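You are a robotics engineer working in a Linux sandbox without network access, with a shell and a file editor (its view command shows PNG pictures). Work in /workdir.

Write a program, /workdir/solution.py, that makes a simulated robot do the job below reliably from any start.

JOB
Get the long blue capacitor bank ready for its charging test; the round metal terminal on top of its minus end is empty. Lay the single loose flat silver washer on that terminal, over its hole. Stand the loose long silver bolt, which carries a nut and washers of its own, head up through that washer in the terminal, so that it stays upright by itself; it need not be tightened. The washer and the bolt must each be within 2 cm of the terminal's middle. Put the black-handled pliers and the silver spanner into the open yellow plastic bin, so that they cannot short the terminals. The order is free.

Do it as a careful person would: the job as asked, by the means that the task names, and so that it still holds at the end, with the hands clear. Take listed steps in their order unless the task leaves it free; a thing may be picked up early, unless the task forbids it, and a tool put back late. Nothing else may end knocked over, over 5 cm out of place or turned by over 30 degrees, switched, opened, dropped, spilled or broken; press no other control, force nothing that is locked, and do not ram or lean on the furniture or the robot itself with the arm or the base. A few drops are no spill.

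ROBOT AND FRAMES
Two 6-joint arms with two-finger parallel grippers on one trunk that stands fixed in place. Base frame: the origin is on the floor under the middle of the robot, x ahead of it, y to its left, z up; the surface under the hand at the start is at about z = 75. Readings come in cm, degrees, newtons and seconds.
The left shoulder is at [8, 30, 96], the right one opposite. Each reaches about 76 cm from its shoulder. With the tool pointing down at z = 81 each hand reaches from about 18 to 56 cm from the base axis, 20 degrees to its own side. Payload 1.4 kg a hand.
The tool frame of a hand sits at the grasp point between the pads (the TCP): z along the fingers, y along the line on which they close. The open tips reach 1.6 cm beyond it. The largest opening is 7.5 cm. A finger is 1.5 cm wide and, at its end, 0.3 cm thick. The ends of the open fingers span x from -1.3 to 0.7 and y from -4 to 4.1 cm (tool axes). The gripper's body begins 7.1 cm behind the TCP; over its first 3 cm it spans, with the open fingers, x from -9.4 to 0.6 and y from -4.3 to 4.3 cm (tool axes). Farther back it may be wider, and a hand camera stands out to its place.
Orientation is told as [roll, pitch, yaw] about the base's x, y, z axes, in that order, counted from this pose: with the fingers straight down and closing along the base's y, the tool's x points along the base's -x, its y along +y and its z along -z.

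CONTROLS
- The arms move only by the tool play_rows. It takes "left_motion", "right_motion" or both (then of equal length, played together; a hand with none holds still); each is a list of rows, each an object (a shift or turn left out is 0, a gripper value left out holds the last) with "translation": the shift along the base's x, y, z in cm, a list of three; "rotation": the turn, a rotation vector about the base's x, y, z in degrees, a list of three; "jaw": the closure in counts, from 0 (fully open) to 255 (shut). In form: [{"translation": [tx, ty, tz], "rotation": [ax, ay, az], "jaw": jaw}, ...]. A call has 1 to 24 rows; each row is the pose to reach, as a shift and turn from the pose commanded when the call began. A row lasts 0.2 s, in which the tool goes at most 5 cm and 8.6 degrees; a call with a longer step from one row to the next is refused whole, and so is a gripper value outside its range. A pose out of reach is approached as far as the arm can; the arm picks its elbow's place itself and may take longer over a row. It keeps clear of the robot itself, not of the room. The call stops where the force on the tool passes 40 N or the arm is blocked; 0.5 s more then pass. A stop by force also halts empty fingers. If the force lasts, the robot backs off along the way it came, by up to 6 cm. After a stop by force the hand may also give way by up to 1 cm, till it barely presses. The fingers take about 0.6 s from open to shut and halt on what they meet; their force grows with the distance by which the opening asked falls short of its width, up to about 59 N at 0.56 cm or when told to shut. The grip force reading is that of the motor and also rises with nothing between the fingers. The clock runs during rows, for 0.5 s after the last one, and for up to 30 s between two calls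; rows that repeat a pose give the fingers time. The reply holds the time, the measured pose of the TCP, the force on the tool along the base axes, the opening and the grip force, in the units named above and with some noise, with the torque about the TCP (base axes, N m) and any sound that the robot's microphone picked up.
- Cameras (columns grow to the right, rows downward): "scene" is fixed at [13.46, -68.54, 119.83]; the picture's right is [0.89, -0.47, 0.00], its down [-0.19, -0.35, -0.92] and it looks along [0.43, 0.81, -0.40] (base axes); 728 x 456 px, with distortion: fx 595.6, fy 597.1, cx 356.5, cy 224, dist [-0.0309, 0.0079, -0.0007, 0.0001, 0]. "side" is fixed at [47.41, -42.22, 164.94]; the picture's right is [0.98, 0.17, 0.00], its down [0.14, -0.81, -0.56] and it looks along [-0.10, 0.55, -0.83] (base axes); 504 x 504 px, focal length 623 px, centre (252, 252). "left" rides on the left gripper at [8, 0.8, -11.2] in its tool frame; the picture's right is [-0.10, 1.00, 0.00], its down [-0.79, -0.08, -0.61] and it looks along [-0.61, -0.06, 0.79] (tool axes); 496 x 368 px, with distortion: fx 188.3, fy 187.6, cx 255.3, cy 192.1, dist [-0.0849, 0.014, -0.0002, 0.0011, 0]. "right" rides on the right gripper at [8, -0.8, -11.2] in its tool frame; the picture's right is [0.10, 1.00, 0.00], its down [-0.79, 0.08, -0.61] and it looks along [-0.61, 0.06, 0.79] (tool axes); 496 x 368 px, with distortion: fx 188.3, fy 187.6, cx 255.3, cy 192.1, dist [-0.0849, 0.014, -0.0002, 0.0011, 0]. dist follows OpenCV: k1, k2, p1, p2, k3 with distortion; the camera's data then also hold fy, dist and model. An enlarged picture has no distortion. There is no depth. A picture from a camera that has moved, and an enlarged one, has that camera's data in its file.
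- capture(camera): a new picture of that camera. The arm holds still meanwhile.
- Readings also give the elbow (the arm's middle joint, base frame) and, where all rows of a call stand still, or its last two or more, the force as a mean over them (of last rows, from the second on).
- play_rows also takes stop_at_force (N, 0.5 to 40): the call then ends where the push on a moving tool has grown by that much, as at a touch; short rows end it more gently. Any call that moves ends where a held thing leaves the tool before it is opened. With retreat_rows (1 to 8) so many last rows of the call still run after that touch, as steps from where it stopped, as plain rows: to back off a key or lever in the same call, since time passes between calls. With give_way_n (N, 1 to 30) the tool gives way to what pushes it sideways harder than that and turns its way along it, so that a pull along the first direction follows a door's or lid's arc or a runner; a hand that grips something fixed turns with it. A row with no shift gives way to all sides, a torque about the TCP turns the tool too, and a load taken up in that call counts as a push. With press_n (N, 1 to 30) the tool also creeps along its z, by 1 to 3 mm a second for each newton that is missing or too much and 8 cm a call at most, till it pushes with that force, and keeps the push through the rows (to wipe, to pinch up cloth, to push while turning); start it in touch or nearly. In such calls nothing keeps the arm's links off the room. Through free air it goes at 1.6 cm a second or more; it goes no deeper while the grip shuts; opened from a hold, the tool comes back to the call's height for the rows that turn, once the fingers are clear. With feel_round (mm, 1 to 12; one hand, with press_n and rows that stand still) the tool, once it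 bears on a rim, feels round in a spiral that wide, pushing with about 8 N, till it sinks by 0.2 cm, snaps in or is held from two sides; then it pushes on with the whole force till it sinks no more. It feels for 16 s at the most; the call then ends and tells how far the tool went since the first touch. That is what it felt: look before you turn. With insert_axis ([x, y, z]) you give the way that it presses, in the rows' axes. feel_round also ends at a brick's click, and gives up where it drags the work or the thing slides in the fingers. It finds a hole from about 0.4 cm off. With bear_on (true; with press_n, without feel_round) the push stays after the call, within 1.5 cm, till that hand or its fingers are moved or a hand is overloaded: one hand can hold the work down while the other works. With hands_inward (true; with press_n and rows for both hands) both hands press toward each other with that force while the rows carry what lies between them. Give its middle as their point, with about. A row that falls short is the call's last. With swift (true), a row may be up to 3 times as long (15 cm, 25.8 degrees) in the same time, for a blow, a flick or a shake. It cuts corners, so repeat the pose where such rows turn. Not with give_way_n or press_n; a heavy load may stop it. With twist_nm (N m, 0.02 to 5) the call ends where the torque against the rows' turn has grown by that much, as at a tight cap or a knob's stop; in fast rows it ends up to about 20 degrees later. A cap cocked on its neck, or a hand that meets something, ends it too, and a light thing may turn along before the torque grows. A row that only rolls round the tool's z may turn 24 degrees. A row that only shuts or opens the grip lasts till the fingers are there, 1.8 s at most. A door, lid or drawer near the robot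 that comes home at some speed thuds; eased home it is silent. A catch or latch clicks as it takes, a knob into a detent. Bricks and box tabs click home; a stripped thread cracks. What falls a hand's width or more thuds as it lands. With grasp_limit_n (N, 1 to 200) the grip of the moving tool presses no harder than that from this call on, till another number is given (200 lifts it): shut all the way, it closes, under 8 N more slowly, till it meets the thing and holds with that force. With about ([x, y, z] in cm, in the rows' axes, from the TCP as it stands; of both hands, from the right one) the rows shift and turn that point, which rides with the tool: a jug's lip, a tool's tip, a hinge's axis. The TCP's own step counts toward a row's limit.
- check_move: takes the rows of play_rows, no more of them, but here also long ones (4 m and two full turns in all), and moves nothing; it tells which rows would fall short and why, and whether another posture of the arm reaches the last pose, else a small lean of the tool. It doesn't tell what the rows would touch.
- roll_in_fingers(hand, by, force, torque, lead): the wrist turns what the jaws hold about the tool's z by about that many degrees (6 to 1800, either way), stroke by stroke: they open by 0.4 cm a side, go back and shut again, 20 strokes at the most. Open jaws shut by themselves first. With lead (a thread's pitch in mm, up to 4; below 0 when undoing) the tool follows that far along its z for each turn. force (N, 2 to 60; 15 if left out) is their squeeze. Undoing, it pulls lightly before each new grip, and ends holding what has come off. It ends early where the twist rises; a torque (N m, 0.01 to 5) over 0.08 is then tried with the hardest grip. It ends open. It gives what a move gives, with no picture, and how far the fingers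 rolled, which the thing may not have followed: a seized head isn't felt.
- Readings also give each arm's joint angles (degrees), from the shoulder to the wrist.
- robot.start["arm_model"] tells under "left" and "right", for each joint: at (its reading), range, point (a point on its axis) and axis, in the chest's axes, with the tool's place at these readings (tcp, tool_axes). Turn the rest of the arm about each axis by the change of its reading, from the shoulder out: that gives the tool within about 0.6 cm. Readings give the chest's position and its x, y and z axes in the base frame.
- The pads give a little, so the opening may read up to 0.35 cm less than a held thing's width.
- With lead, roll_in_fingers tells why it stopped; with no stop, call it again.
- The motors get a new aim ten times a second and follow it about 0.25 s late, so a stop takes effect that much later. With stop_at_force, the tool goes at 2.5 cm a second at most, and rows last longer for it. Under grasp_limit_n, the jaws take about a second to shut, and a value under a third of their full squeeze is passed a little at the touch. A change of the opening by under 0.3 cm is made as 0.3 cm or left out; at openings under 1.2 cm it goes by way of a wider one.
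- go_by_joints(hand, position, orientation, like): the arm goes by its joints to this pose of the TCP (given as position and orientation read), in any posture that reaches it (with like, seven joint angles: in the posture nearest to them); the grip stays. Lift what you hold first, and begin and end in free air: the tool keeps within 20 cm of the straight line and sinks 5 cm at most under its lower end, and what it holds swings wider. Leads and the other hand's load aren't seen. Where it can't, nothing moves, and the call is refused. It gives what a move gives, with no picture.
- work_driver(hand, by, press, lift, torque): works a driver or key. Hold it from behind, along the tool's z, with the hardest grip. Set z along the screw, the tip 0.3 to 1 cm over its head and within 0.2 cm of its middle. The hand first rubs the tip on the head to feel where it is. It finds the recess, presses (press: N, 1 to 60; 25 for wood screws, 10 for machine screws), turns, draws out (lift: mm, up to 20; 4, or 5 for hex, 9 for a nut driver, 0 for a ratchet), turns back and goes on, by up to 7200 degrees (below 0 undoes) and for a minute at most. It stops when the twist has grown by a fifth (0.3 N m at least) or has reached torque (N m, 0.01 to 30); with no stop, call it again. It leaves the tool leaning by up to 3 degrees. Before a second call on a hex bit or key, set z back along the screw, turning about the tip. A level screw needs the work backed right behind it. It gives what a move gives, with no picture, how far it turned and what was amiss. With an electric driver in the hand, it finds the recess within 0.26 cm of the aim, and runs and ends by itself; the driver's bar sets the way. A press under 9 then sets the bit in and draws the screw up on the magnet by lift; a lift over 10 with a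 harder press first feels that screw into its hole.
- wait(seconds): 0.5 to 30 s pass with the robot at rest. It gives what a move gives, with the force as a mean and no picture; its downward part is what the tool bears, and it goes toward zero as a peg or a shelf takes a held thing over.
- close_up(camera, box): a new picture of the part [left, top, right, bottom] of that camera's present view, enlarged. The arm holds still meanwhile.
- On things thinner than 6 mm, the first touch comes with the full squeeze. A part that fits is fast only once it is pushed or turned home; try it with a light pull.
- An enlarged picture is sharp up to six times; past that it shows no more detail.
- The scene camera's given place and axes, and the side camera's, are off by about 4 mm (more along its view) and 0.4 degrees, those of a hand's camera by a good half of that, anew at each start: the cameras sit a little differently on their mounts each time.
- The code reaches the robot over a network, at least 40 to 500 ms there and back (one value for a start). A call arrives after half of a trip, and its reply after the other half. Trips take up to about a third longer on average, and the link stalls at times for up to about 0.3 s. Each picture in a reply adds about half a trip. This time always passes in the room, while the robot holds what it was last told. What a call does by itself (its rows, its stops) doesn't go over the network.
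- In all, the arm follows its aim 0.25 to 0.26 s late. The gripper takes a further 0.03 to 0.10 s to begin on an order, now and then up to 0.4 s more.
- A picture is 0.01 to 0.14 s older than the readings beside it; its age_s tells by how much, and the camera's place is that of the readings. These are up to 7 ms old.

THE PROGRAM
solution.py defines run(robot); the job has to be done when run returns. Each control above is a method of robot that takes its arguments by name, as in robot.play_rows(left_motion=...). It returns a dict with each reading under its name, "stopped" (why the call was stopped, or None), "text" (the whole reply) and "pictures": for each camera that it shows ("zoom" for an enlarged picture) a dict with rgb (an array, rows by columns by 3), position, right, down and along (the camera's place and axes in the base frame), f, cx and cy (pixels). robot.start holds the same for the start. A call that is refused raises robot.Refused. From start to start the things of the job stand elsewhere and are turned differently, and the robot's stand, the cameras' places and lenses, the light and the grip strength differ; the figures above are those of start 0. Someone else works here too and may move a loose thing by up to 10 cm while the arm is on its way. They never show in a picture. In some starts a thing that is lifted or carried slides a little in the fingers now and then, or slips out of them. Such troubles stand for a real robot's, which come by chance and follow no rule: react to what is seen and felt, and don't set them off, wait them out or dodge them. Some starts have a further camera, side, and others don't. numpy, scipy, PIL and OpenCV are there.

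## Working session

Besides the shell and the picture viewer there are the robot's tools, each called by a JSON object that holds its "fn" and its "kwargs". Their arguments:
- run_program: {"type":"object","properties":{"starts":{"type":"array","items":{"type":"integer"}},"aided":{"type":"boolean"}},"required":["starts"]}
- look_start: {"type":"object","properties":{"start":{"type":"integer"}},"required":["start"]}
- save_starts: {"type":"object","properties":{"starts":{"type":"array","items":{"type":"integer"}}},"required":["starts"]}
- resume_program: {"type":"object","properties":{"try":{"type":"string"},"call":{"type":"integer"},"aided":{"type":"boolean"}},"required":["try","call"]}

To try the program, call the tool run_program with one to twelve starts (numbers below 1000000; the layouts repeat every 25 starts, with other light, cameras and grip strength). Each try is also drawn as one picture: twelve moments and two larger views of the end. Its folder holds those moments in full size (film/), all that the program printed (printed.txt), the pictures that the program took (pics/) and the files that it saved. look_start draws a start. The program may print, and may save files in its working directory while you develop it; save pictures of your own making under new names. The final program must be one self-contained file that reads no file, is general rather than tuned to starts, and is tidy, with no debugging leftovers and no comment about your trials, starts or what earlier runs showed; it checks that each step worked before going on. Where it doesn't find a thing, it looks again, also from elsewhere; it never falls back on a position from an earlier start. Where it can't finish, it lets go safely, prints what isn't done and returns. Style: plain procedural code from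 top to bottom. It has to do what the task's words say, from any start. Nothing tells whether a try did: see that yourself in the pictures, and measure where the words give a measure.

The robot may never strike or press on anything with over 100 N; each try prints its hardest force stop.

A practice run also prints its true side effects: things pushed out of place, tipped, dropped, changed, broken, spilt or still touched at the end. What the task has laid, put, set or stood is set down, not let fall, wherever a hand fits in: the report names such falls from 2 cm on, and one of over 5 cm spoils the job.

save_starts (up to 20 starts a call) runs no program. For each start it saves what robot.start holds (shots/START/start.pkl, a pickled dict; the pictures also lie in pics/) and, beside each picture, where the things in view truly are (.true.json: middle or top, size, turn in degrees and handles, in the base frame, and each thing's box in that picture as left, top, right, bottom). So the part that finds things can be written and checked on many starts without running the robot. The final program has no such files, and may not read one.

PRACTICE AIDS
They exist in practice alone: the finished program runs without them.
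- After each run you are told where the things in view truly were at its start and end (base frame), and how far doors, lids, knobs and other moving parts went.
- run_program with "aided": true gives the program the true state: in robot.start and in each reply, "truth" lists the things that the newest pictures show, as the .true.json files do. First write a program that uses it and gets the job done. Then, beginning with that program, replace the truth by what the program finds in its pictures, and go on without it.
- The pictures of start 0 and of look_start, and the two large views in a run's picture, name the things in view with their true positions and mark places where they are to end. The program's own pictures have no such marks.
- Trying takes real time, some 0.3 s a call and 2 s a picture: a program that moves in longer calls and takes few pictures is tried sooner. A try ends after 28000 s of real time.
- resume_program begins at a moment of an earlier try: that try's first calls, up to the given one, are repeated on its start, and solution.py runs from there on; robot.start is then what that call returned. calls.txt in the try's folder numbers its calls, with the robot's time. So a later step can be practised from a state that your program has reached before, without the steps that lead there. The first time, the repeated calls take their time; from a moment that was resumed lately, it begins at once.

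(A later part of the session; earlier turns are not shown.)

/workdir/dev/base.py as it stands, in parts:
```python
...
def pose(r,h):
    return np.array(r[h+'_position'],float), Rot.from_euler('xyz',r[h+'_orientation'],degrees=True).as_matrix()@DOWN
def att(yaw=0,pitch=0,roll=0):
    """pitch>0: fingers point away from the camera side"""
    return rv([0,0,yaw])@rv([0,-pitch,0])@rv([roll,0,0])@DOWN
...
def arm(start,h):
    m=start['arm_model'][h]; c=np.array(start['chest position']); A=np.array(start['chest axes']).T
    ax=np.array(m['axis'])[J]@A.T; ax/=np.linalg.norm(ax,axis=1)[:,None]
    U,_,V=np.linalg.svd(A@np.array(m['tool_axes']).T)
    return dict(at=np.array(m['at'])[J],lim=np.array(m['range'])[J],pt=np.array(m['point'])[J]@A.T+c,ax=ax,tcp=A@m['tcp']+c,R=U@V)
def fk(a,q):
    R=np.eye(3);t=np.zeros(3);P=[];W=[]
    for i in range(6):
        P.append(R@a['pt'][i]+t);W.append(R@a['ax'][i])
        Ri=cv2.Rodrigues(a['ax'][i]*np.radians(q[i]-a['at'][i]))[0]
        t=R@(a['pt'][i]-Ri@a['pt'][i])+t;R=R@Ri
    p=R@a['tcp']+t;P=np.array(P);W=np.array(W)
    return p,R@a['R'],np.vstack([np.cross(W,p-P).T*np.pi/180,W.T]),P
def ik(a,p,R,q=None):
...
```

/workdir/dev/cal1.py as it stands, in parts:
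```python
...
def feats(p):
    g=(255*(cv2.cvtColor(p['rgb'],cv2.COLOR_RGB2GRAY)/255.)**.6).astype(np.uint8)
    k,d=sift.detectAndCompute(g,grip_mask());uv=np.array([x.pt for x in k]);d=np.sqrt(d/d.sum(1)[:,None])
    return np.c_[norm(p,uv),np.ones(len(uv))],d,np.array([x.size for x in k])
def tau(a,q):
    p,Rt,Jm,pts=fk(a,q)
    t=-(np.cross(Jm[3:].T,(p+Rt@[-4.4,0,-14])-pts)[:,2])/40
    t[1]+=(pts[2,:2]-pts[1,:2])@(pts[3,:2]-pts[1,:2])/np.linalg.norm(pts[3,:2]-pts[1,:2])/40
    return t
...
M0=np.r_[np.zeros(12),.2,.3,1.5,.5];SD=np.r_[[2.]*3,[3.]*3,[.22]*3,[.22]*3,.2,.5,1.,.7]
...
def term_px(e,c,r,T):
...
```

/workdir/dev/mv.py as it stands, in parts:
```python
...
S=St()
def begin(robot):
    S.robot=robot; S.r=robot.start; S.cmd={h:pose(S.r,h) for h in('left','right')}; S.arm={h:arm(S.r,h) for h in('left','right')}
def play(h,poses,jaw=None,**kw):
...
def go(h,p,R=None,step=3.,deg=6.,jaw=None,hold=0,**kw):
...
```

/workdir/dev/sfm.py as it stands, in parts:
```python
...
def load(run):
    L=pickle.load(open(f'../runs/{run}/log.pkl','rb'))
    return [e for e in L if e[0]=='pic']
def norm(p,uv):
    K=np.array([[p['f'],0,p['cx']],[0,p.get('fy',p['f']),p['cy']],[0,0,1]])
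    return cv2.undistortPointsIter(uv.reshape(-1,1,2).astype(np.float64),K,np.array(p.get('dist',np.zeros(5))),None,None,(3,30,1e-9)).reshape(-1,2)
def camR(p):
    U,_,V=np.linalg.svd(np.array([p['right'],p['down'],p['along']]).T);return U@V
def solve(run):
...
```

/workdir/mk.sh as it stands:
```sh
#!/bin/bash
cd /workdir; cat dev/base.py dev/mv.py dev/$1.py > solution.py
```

View /tmp/m.png

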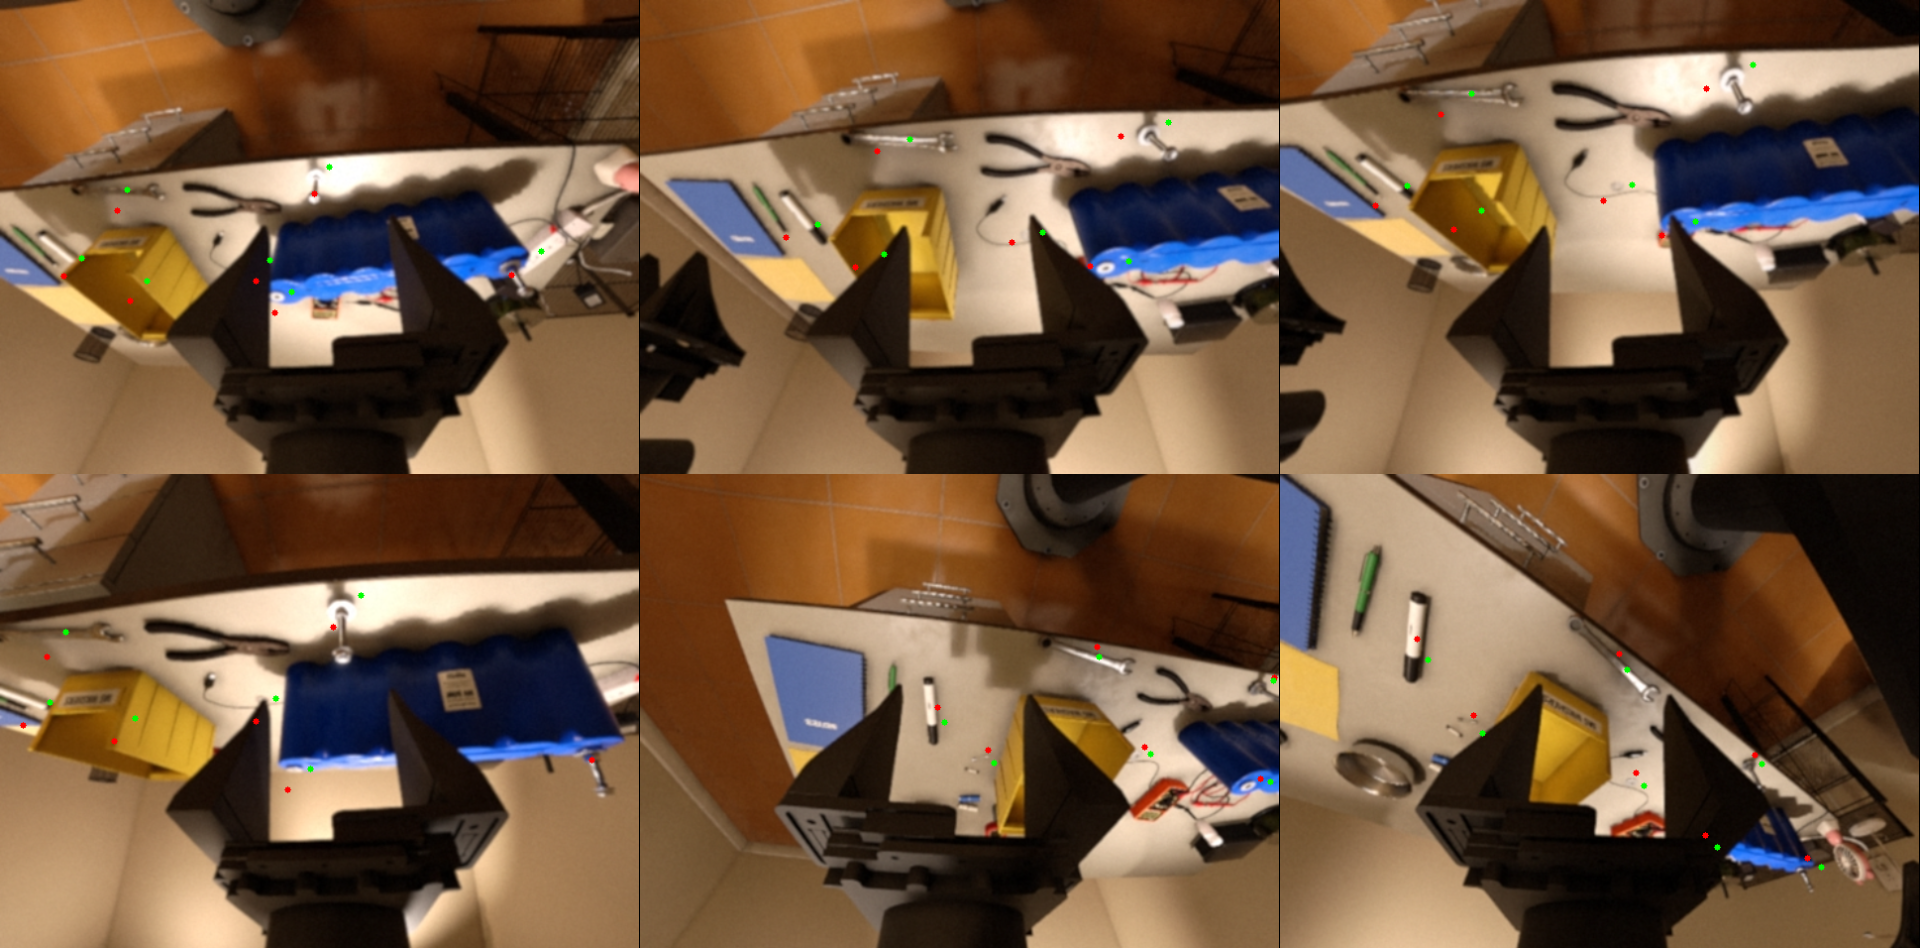

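```bash
cd /workdir/dev; cat > cal2.py <<'E'
from cal1 import *
import json
NP=27
def cam2(a,e,y):
    h=e[1];q=np.array(e[4][h+'_joint angles'])[J]
    if 'k' not in e[3]: e[3]['k']=(fk(a,q),tau(a,q),camR(e[3]))
    (p,Rt,Jm,pts),t,r0=e[3]['k']
    d=y[:6].copy();d[1:5]+=y[12:16]*t[1:5];d[1:4]+=y[24:27]*(q[1:4]-a['at'][1:4])/100
    p1,R1,_,_=fk(a,q+d)
    p0,_,_,_=fk(a,a['at']+y[:6])
    p1=p1+y[16:19]-(p0-a['tcp'])+y[21]*(pts[2]-pts[1])/26+y[22]*(pts[3]-pts[2])/25+y[23]*(pts[4]-pts[3])/8
    G=cv2.Rodrigues(np.radians(np.r_[y[19:21],0]))[0];p1=a['tcp']+G@(p1-a['tcp']);R1=G@R1
    return p1+R1@(Rt.T@(e[3]['position']-p)+y[6:9]),R1@cv2.Rodrigues(np.radians(y[9:12]))[0]@Rt.T@r0,p1-p
def matches(P):
    F=[feats(e[3]) for e in P];M=[]
    for i in range(len(P)):
        for j in range(i+1,len(P)):
            D=F[i][1]@F[j][1].T;b=D.argmax(1);s=np.sort(D,1)
            ok=(1-s[:,-1]<.5*(1-s[:,-2]))&(D.argmax(0)[b]==np.arange(len(b)))
            a=np.nonzero(ok)[0];b=b[ok]
            if len(a)>=12:M.append(np.c_[[i]*len(a),[j]*len(a),F[i][0][a],F[j][0][b],.3+.025*(F[i][2][a]+F[j][2][b])])
    return np.vstack(M)
def calib2(A,P,M,SD):
    I,K=M[:,0].astype(int),M[:,1].astype(int);M0=np.r_[np.zeros(12),.2,.3,1.5,.5,np.zeros(11)]
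    act=np.r_[SD,SD]>0
    def full(z):
        x=np.r_[M0,M0];x[act]+=z*np.r_[SD,SD][act];return x
    def res(z,sc):
        x=full(z)
        cs=[cam2(A[e[1]],e,x[:NP] if e[1]=='left' else x[NP:]) for e in P]
        C=np.array([c[0] for c in cs]);R=np.array([c[1] for c in cs])
        a=np.einsum('nij,nj->ni',R[I],M[:,2:5]);b=np.einsum('nij,nj->ni',R[K],M[:,5:8]);t=C[K]-C[I]
        na=np.cross(t,a);nb=np.cross(t,b)
        e=(na*b).sum(1)/np.sqrt((na**2).sum(1)+(nb**2).sum(1))*188/M[:,8]
        return np.r_[np.sign(e)*sc*np.sqrt(np.log1p((e/sc)**2))/2,z]
    z=np.zeros(act.sum())
    for sc in(10,3,1):o=least_squares(res,z,args=(sc,),ftol=1e-3 if sc>1 else 1e-5);z=o.x
    return full(z),o.cost
def sd(tilt=0,link=0,gain=0,flex=1):return np.r_[[2.]*3,[3.]*3,[.22]*3,[.22]*3,np.array([.3,.7,1.5,1])*flex,[.4]*3,[tilt]*2,[link]*3,[gain]*3]
if __name__=='__main__':
  for run in sys.argv[1:]:
    P=load(run);s=pickle.load(open(f'../shots/{run.split("start")[1]}/start.pkl','rb'));A={h:arm(s,h) for h in('left','right')}
    W=np.array([t for t in P[2][5]+P[3][5] if t['name']=='washer'][0]['centre']);T=np.array([W[0]-7.2,W[1]+8.2,89.3])
    M=matches(P)
    for name,SD in [('base',sd()),('tilt',sd(tilt=2)),('link',sd(link=.5)),('gain',sd(gain=2)),('all',sd(2,.5,2))]:
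        x,c=calib2(A,P,M,SD);print(run,name,round(c,1))
        if name in('base','all'):print('  L',x[:NP],'\n  R',x[NP:])
        for h in('left','right'):
            O=[]
            for e in P:
                if e[1]!=h:continue
                c,r,_=cam2(A[h],e,x[:NP] if h=='left' else x[NP:]);uv=term_px(e,c,r,T)
                if uv is not None:d=r@np.r_[norm(e[3],uv)[0],1];O.append((c,d/np.linalg.norm(d)))
            if len(O)<3:continue
            Ms=[np.eye(3)-np.outer(d,d) for c,d in O];X=np.linalg.solve(sum(Ms),sum(m@c for m,(c,d) in zip(Ms,O)))
            print('  ',h,len(O),'err',X-T,'miss',np.mean([np.linalg.norm(m@(X-c)) for m,(c,d) in zip(Ms,O)]).round(3),end='')
        print()
E
time python3 cal2.py 005_start1 005_start2 005_start3
```

```text
005_start1 base 3023.5
  L [-0.28  0.02  0.07  2.25 -1.73 -2.2   0.59 -0.03 -0.89 -0.17 -0.34  0.01  0.34  0.56  1.69  2.22  0.01 -0.05  0.04  0.    0.    0.    0.    0.    0.    0.    0.  ] 
  R [-0.18  0.44  0.09 -0.78 -2.11  1.98 -0.11 -0.22 -0.12 -0.01  0.06  0.07  0.06  0.9   2.82  0.6  -0.01  0.05 -0.04  0.    0.    0.    0.    0.    0.    0.    0.  ]
   left 15 err [-0.2   0.2  -0.15] miss 0.106   right 7 err [-0.08  0.19 -0.31] miss 0.067
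005_start1 tilt 3021.5
   left 15 err [-0.23  0.17 -0.19] miss 0.107   right 7 err [-0.08  0.22 -0.31] miss 0.063
005_start1 link 3018.5
   left 15 err [-0.51  0.34 -0.12] miss 0.101   right 7 err [-0.15  0.52 -0.59] miss 0.066
005_start1 gain 3015.7
   left 15 err [-0.28  0.21 -0.06] miss 0.112   right 7 err [-0.04  0.25 -0.35] miss 0.067
005_start1 all 3011.5
  L [-0.66  0.08  0.71  1.15 -1.71 -2.2   0.46 -0.02 -0.94 -0.15 -0.35  0.01  0.17  1.06  2.21  2.06  0.01 -0.17  0.04 -0.48 -0.21 -0.16 -0.3   0.09 -0.53 -0.88  0.07] 
  R [ 0.21  0.03 -0.16 -0.08 -2.13  1.99 -0.01 -0.23 -0.12 -0.01  0.01  0.07  0.21  0.5   2.16  0.66 -0.01  0.17 -0.04 -0.56  0.06  0.26  0.12 -0.01 -0.19 -0.   -0.38]
   left 13 err [-0.47  0.32 -0.15] miss 0.094   right 7 err [-0.15  0.53 -0.52] miss 0.062
005_start2 base 2945.6
  L [ 0.02  0.55  0.36  0.56 -1.12  3.41  0.14  0.01 -0.4  -0.07 -0.24 -0.03  0.25 -0.29  2.04  0.93 -0.   -0.12  0.04  0.    0.    0.    0.    0.    0.    0.    0.  ] 
  R [-0.52  0.84  0.26  0.35 -1.41  0.4   0.16 -0.08 -0.25 -0.01 -0.04  0.02 -0.06  0.97  3.5   0.5   0.    0.12 -0.04  0.    0.    0.    0.    0.    0.    0.    0.  ]
   left 12 err [-0.14 -0.03 -0.02] miss 0.051   right 7 err [ 0.19  0.23 -0.33] miss 0.093
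005_start2 tilt 2941.5
   left 12 err [-0.17 -0.08 -0.01] miss 0.051   right 7 err [ 0.2   0.27 -0.35] miss 0.086
005_start2 link 2944.4
   left 12 err [-0.07  0.01  0.06] miss 0.058   right 7 err [ 0.34  0.32 -0.33] miss 0.093
005_start2 gain 2943.3
   left 12 err [-0.15 -0.05 -0.02] miss 0.054   right 7 err [ 0.19  0.22 -0.35] miss 0.093
005_start2 all 2938.3
  L [-0.02  0.83  0.46  0.33 -1.12  3.39  0.12  0.02 -0.38 -0.05 -0.2  -0.03  0.02 -0.19  1.9   1.06  0.   -0.17  0.    0.05 -0.25 -0.03  0.09 -0.08  0.32 -0.15 -0.  ] 
  R [-0.52  0.13  0.32  0.84 -1.42  0.4   0.25 -0.13 -0.19 -0.09 -0.16  0.03  0.13  0.54  2.09  0.57 -0.    0.17 -0.   -0.17  0.23  0.17  0.   -0.06 -1.07 -0.53 -0.79]
   left 12 err [-0.11 -0.08  0.06] miss 0.058   right 7 err [ 0.29  0.28 -0.29] miss 0.085
005_start3 base 3267.0
  L [ 0.24  0.26  0.45 -5.58 -1.35  0.72  0.2   0.06 -0.12 -0.02 -0.15 -0.03  0.24 -0.59  1.81  0.58 -0.02  0.   -0.08  0.    0.    0.    0.    0.    0.    0.    0.  ] 
  R [-0.38  0.2   0.93  1.25 -0.68 -1.65 -0.1   0.22  0.01 -0.18 -0.01 -0.06  0.11  0.92  3.06  0.56  0.02 -0.    0.08  0.    0.    0.    0.    0.    0.    0.    0.  ]
   left 9 err [ 0.1  -0.02 -0.11] miss 0.125   right 5 err [ 0.55  0.59 -0.69] miss 0.06
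005_start3 tilt 3263.3
   left 9 err [ 0.11 -0.04 -0.16] miss 0.126   right 5 err [ 0.49  0.64 -0.64] miss 0.058
005_start3 link 3264.4
   left 9 err [-0.05  0.09 -0.19] miss 0.129   right 5 err [ 0.54  0.83 -0.89] miss 0.061
005_start3 gain 3259.9
   left 9 err [ 0.05  0.02 -0.16] miss 0.123   right 5 err [ 0.36  0.58 -0.61] miss 0.062
005_start3 all 3252.9
  L [-0.35  0.61 -0.91 -4.7  -1.38  0.76  0.16  0.06 -0.21 -0.02 -0.11 -0.03 -0.08  0.31  2.68  0.55 -0.01  0.02 -0.01  0.29  0.01 -0.15 -0.19  0.32  1.83  0.98  0.23] 
  R [ 0.13 -0.26  0.35  2.21 -0.72 -1.66 -0.02  0.23 -0.02 -0.17 -0.01 -0.06  0.28  0.8   2.13  0.68  0.01 -0.02  0.01 -0.11 -0.01  0.28  0.07  0.24 -0.25 -0.06 -0.76]
   left 9 err [-0.11  0.15 -0.38] miss 0.122   right 5 err [ 0.37  0.99 -0.94] miss 0.062
real	3m48.585s
user	4m32.003s
sys	0m2.421s
```

```bash
cd /workdir/dev; python3 - <<'E'
from base import *
L=pickle.load(open('../runs/005_start1/log.pkl','rb'))
k=0
for e in L:
    if e[0]=='play':
        extra=[(a,b) for a,b in e[3].items() if not a.startswith(('left_','right_','chest','t')) and 'allow' not in a and b is not None]
        if extra: print(e[1],e[2][0],extra)
E
cat > e3.py <<'E'
def run(robot):
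    begin(robot);np.set_printoptions(precision=2,suppress=True,linewidth=200)
    go('left',[28,30,100],att(0,10));go('left',[40,18,102],att(-15,35));go('left',[46,18,98],att(-15,35),hold=2)
    a=S.arm['left'];rng=np.random.default_rng(0)
    def tip(p,R):return p+R@[3.6,0,6.5]
    def now():return pose(S.r,'left')
    def cq(q):return fk(a,q)[:2]
    for name in('integral','uni','unifast','dither','ff'):
        print(name)
        for t in range(4):
            p=np.array([46,18,98])+rng.uniform(-1.5,1.5,3);R=att(-15,35);q0,_=ik(a,p,R);out=[]
            go('left',p+[-1,0,3],R);c=np.zeros(6);lag=np.array([.17,.6,.35,.4,.3,.3])
            for k in range(6):
                if name=='integral':
                    play('left',[cq(q0+c)]*2)
                elif name=='uni':
                    b=np.array([1,-1.5,1.5,1.5,1.2,1.2]);play('left',[cq(q0+c+b*u) for u in(1,1,.7,.4,.2,0,0)])
                elif name=='unifast':
                    b=np.array([1,-1.5,1.5,1.5,1.2,1.2]);play('left',[cq(q0+c+b*u) for u in(1,1,0,0)])
                elif name=='dither':
                    b=np.array([1,1,1,-1,1,1])*lag;play('left',[cq(q0+c+b*u) for u in(2.5,-2.3,2.1,-1.9,1.7,-1.5,1.3,-1.1,.9,-.6,0,0)])
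                elif name=='ff':
                    qm,_=ik(a,*now(),q0);d=q0-qm;play('left',[cq(q0+np.where(abs(d)>.08,np.sign(d)*lag,0))]*2+[cq(q0)])
                qm,_=ik(a,*now(),q0);out.append(tip(*now())-tip(p,R))
                c+=(q0-qm)*(.8 if name=='integral' or k==0 else .5)
            print(' ',*out)
    print(S.r['t'])
    p,R=S.cmd['left']
    for k in range(30):
        play('left',[(p+[.05*k,0,0],R)]);print('ramp',.05*k,tip(*now())-tip(p,R))
E
cd ..; ./mk.sh e3
```

```text
left [ 38.   4. 100.] [('left hand out of reach, approached as far as the arm can', 'row 2 (row 2: joint 4 at its end (1 is at the shoulder); short by 3.1 cm and 2.0 degrees)')]
right [ 35.  -6. 100.] [('right hand out of reach, approached as far as the arm can', 'row 2 (row 2: joint 4 at its end (1 is at the shoulder); short by 1.9 cm and 0.0 degrees)')]
```

{"fn": "run_program", "kwargs": {"starts": [2]}}

```text
start 2: the program ran to its end; ended at 273 s after 173 calls; force stops 0; side effects: none; picture: runs/006_start2/film.png
truly, at the start (base frame, cm): washer middle [53.0, 0.0, 75.1], turned -90.0 degrees; supercapacitor bank middle [43.5, 24.9, 82.1], turned -82.0 degrees; minus terminal bolt middle [34.0, 15.0, 78.4], turned -90.0 degrees; pliers middle [38.8, 0.1, 75.6], turned 81.0 degrees; parts bin middle [53.0, -22.0, 81.2], turned -90.0 degrees; spanner middle [33.0, -19.7, 75.4], turned 85.0 degrees; plus terminal washer middle [41.3, 40.6, 89.4], slid to -0.0 (shut 0.0, open 2.7); plus terminal nut middle [41.3, 40.6, 90.0], turned to 90.0 degrees (shut 0.0, open 7862.0); plus terminal bolt middle [41.3, 40.6, 91.1], turned -82.0 degrees; minus terminal nut middle [34.0, 15.0, 76.5], turned to 90.0 degrees (shut 0.0, open 12470.0); minus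 terminal washer middle [34.0, 15.0, 75.8], slid to -0.02 (shut 0.0, open 4.3); marker pen middle [47.0, -44.0, 75.9], turned 7.0 degrees; glass fuse middle [57.0, -33.5, 75.3], turned -65.0 degrees; adapter plus wire middle [51.4, 34.0, 75.4]; pen middle [45.0, -51.0, 75.5], turned -6.0 degrees; ceramic fuse middle [61.0, -34.7, 75.3], turned -105.0 degrees
truly, at the end (base frame, cm): washer middle [53.0, 0.0, 75.1], turned -90.0 degrees; supercapacitor bank middle [43.5, 24.9, 82.1], turned -82.0 degrees; minus terminal bolt middle [34.0, 15.0, 78.4], turned -90.0 degrees; pliers middle [38.8, 0.1, 75.6], turned 81.0 degrees; parts bin middle [53.0, -22.0, 81.2], turned -90.0 degrees; spanner middle [33.0, -19.7, 75.4], turned 85.0 degrees; marker pen middle [47.0, -44.0, 75.9], turned 7.0 degrees; red banana plug middle [60.4, 15.1, 78.3], turned -97.0 degrees; glass fuse middle [57.0, -33.5, 75.3], turned -65.0 degrees; black banana plug middle [60.1, 13.2, 78.3], turned -97.0 degrees; black meter lead middle [56.6, 22.2, 76.2]; red meter lead middle [56.8, 24.3, 76.4]; adapter minus wire middle [53.0, 26.6, 75.2]; minus terminal nut middle [34.0, 15.0, 76.5], turned to 90.0 degrees (shut 0.0, open 12470.0); multimeter range dial middle [64.4, 13.7, 78.4], turned to 54.0 degrees (shut 0.0, open 180.0); plus terminal bolt middle [41.3, 40.6, 91.1], turned -82.0 degrees
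truly, parts that move: plus terminal washer slides from 0 (shut) to 27 (open) mm: -0 at the start, -0 to -0 on the way, -0 at the end; plus terminal nut turns from 0 (shut) to 7862 (open) degrees: 90 at the start, 90 to 90 on the way, 90 at the end; minus terminal nut turns from 0 (shut) to 12470 (open) degrees: 90 at the start, 90 to 90 on the way, 90 at the end; minus terminal washer slides from 0 (shut) to 43 (open) mm: -0.2 at the start, -0.2 to -0.2 on the way, -0.2 at the end; black alligator clip lever turns from 0 (shut) to 38 (open) degrees: -0 at the start, -0 to -0 on the way, -0 at the end; multimeter range dial turns from 0 (shut) to 180 (open) degrees: 54 at the start, 54 to 54 on the way, 54 at the end
] [0.08 0.02 0.01]
unifast
  [-0.53  0.06  0.01] [0.39 0.01 0.24] [-0.16  0.   -0.09] [-0.16 -0.1  -0.05] [-0.09 -0.03 -0.12] [-0.07  0.11 -0.02]
  [-0.56  0.15 -0.2 ] [-0.07 -0.12  0.13] [-0.03  0.08  0.11] [-0.09 -0.07 -0.01] [ 0.1  -0.12  0.26] [ 0.04  0.14 -0.18]
  [-0.6   0.26 -0.22] [0.03 0.08 0.27] [-0.14 -0.05 -0.03] [ 0.22 -0.17 -0.03] [-0.06 -0.18 -0.02] [-0.12 -0.01 -0.09]
  [-0.5   0.04 -0.38] [-0.14 -0.03  0.05] [ 0.2  -0.03  0.2 ] [0.03 0.08 0.16] [0.05 0.15 0.04] [-0.06 -0.08  0.07]
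dither
  [ 0.04 -0.02 -0.09] [-0.    0.12  0.11] [-0.16  0.12 -0.24] [ 0.06 -0.09 -0.14] [-0.08  0.02  0.03] [ 0.01 -0.03  0.23]
  [-0.3   0.1  -0.28] [0.25 0.11 0.12] [ 0.14 -0.05  0.14] [0.03 0.04 0.03] [-0.04 -0.11 -0.15] [ 0.13 -0.16 -0.08]
  [ 0.1  -0.02 -0.02] [-0.2   0.07 -0.02] [ 0.03 -0.09 -0.04] [-0.19  0.03 -0.13] [-0.19  0.12 -0.13] [ 0.17 -0.01  0.04]
  [-0.04  0.01 -0.  ] [-0.05  0.01 -0.17] [-0.12  0.09 -0.1 ] [ 0.02  0.03 -0.05] [-0.2   0.09 -0.15] [ 0.1  -0.17  0.31]
ff
  [-0.02  0.01 -0.12] [ 0.01 -0.05 -0.11] [ 0.02  0.01 -0.11] [-0.08  0.02 -0.11] [-0.1  -0.   -0.09] [-0.1   0.05 -0.11]
  [ 0.11 -0.08  0.05] [ 0.06 -0.06  0.02] [-0.04 -0.13 -0.04] [ 0.01 -0.08 -0.03] [ 0.04 -0.09 -0.02] [-0.05  0.01 -0.12]
  [ 0.08 -0.1   0.36] [-0.01 -0.03  0.15] [0.   0.04 0.15] [ 0.02 -0.04  0.07] [ 0.02 -0.06  0.07] [ 0.03 -0.    0.06]
  [-0.02  0.14 -0.04] [-0.1   0.08 -0.11] [ 0.03  0.05 -0.04] [ 0.08  0.09 -0.12] [-0.15  0.02 -0.2 ] [-0.    0.02 -0.14]
245.9
ramp 0.0 [-0.    0.03 -0.14]
ramp 0.05 [-0.    0.03 -0.14]
ramp 0.1 [-0.01  0.   -0.14]
ramp 0.15000000000000002 [-0.    0.04 -0.13]
ramp 0.2 [ 0.01  0.04 -0.13]
ramp 0.25 [ 0.11  0.05 -0.04]
ramp 0.30000000000000004 [ 0.11  0.04 -0.03]
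ramp 0.35000000000000003 [ 0.12  0.05 -0.02]
ramp 0.4 [0.21 0.04 0.1 ]
ramp 0.45 [0.36 0.04 0.09]
ramp 0.5 [0.39 0.05 0.07]
ramp 0.55 [0.46 0.01 0.07]
ramp 0.6000000000000001 [ 0.47 -0.    0.07]
ramp 0.65 [ 0.47 -0.    0.08]
ramp 0.7000000000000001 [ 0.49 -0.01  0.08]
ramp 0.75 [ 0.6  -0.05  0.06]
ramp 0.8 [ 0.75 -0.06  0.16]
ramp 0.8500000000000001 [ 0.76 -0.06  0.17]
ramp 0.9 [ 0.85 -0.07  0.22]
ramp 0.9500000000000001 [ 0.86 -0.02  0.13]
ramp 1.0 [0.93 0.   0.14]
ramp 1.05 [ 1.08 -0.05  0.18]
ramp 1.1 [ 1.09 -0.05  0.19]
ramp 1.1500000000000001 [1.14 0.02 0.09]
ramp 1.2000000000000002 [1.14 0.02 0.1 ]
ramp 1.25 [1.15 0.03 0.1 ]
ramp 1.3 [1.25 0.08 0.12]
ramp 1.35 [1.25 0.08 0.13]
ramp 1.4000000000000001 [1.25 0.09 0.07]
ramp 1.4500000000000002 [ 1.33  0.1  -0.08]
```

```bash
cd /workdir; cat $(ls -d runs/* | tail -1)/printed.txt | awk 'NR<=26 || NR%2==0'
```

```text
integral
  [-0.06 -0.02  0.63] [-0.18 -0.01 -0.33] [-0.15 -0.   -0.25] [ 0.01  0.01 -0.09] [0.19 0.02 0.07] [ 0.17 -0.02  0.07]
  [0.11 0.07 0.52] [-0.01  0.04 -0.08] [-0.04  0.04 -0.17] [-0.06 -0.03 -0.16] [-0.05 -0.02 -0.15] [-0.01 -0.02 -0.07]
  [ 0.26 -0.11  0.59] [-0.05 -0.08 -0.06] [-0.05 -0.03 -0.17] [ 0.   -0.01 -0.16] [ 0.01  0.07 -0.18] [ 0.01  0.08 -0.17]
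  [0.05 0.03 0.56] [-0.05  0.01 -0.21] [-0.06 -0.09 -0.2 ] [-0.03 -0.03 -0.21] [-0.1   0.05 -0.23] [ 0.08 -0.06  0.15]
uni
  [-0.37 -0.03 -0.03] [-0.03  0.21  0.1 ] [ 0.08 -0.06 -0.03] [-0.02  0.02  0.07] [ 0.11 -0.06  0.09] [0.03 0.   0.04]
  [-0.49  0.11 -0.27] [ 0.05 -0.03  0.2 ] [-0.04  0.07 -0.03] [-0.08  0.03  0.09] [-0.19 -0.01 -0.11] [ 0.12 -0.09  0.07]
  [-0.4   0.07 -0.05] [-0.03  0.07  0.04] [-0.15 -0.02  0.  ] [-0.06  0.1  -0.06] [ 0.01 -0.09  0.02] [ 0.02 -0.09 -0.  ]
  [-0.57  0.1  -0.28] [-0.08  0.11  0.16] [-0.05  0.02  0.04] [ 0.15 -0.03  0.  ] [ 0.18 -0.17  0.14] [0.08 0.02 0.01]
unifast
  [-0.53  0.06  0.01] [0.39 0.01 0.24] [-0.16  0.   -0.09] [-0.16 -0.1  -0.05] [-0.09 -0.03 -0.12] [-0.07  0.11 -0.02]
  [-0.56  0.15 -0.2 ] [-0.07 -0.12  0.13] [-0.03  0.08  0.11] [-0.09 -0.07 -0.01] [ 0.1  -0.12  0.26] [ 0.04  0.14 -0.18]
  [-0.6   0.26 -0.22] [0.03 0.08 0.27] [-0.14 -0.05 -0.03] [ 0.22 -0.17 -0.03] [-0.06 -0.18 -0.02] [-0.12 -0.01 -0.09]
  [-0.5   0.04 -0.38] [-0.14 -0.03  0.05] [ 0.2  -0.03  0.2 ] [0.03 0.08 0.16] [0.05 0.15 0.04] [-0.06 -0.08  0.07]
dither
  [ 0.04 -0.02 -0.09] [-0.    0.12  0.11] [-0.16  0.12 -0.24] [ 0.06 -0.09 -0.14] [-0.08  0.02  0.03] [ 0.01 -0.03  0.23]
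  [-0.3   0.1  -0.28] [0.25 0.11 0.12] [ 0.14 -0.05  0.14] [0.03 0.04 0.03] [-0.04 -0.11 -0.15] [ 0.13 -0.16 -0.08]
  [ 0.1  -0.02 -0.02] [-0.2   0.07 -0.02] [ 0.03 -0.09 -0.04] [-0.19  0.03 -0.13] [-0.19  0.12 -0.13] [ 0.17 -0.01  0.04]
  [-0.04  0.01 -0.  ] [-0.05  0.01 -0.17] [-0.12  0.09 -0.1 ] [ 0.02  0.03 -0.05] [-0.2   0.09 -0.15] [ 0.1  -0.17  0.31]
ff
  [-0.02  0.01 -0.12] [ 0.01 -0.05 -0.11] [ 0.02  0.01 -0.11] [-0.08  0.02 -0.11] [-0.1  -0.   -0.09] [-0.1   0.05 -0.11]
  [ 0.11 -0.08  0.05] [ 0.06 -0.06  0.02] [-0.04 -0.13 -0.04] [ 0.01 -0.08 -0.03] [ 0.04 -0.09 -0.02] [-0.05  0.01 -0.12]
  [ 0.08 -0.1   0.36] [-0.01 -0.03  0.15] [0.   0.04 0.15] [ 0.02 -0.04  0.07] [ 0.02 -0.06  0.07] [ 0.03 -0.    0.06]
  [-0.02  0.14 -0.04] [-0.1   0.08 -0.11] [ 0.03  0.05 -0.04] [ 0.08  0.09 -0.12] [-0.15  0.02 -0.2 ] [-0.    0.02 -0.14]
245.9
ramp 0.05 [-0.    0.03 -0.14]
ramp 0.15000000000000002 [-0.    0.04 -0.13]
ramp 0.25 [ 0.11  0.05 -0.04]
ramp 0.35000000000000003 [ 0.12  0.05 -0.02]
ramp 0.45 [0.36 0.04 0.09]
ramp 0.55 [0.46 0.01 0.07]
ramp 0.65 [ 0.47 -0.    0.08]
ramp 0.75 [ 0.6  -0.05  0.06]
ramp 0.8500000000000001 [ 0.76 -0.06  0.17]
ramp 0.9500000000000001 [ 0.86 -0.02  0.13]
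ramp 1.05 [ 1.08 -0.05  0.18]
ramp 1.1500000000000001 [1.14 0.02 0.09]
ramp 1.25 [1.15 0.03 0.1 ]
ramp 1.35 [1.25 0.08 0.13]
ramp 1.4500000000000002 [ 1.33  0.1  -0.08]
```

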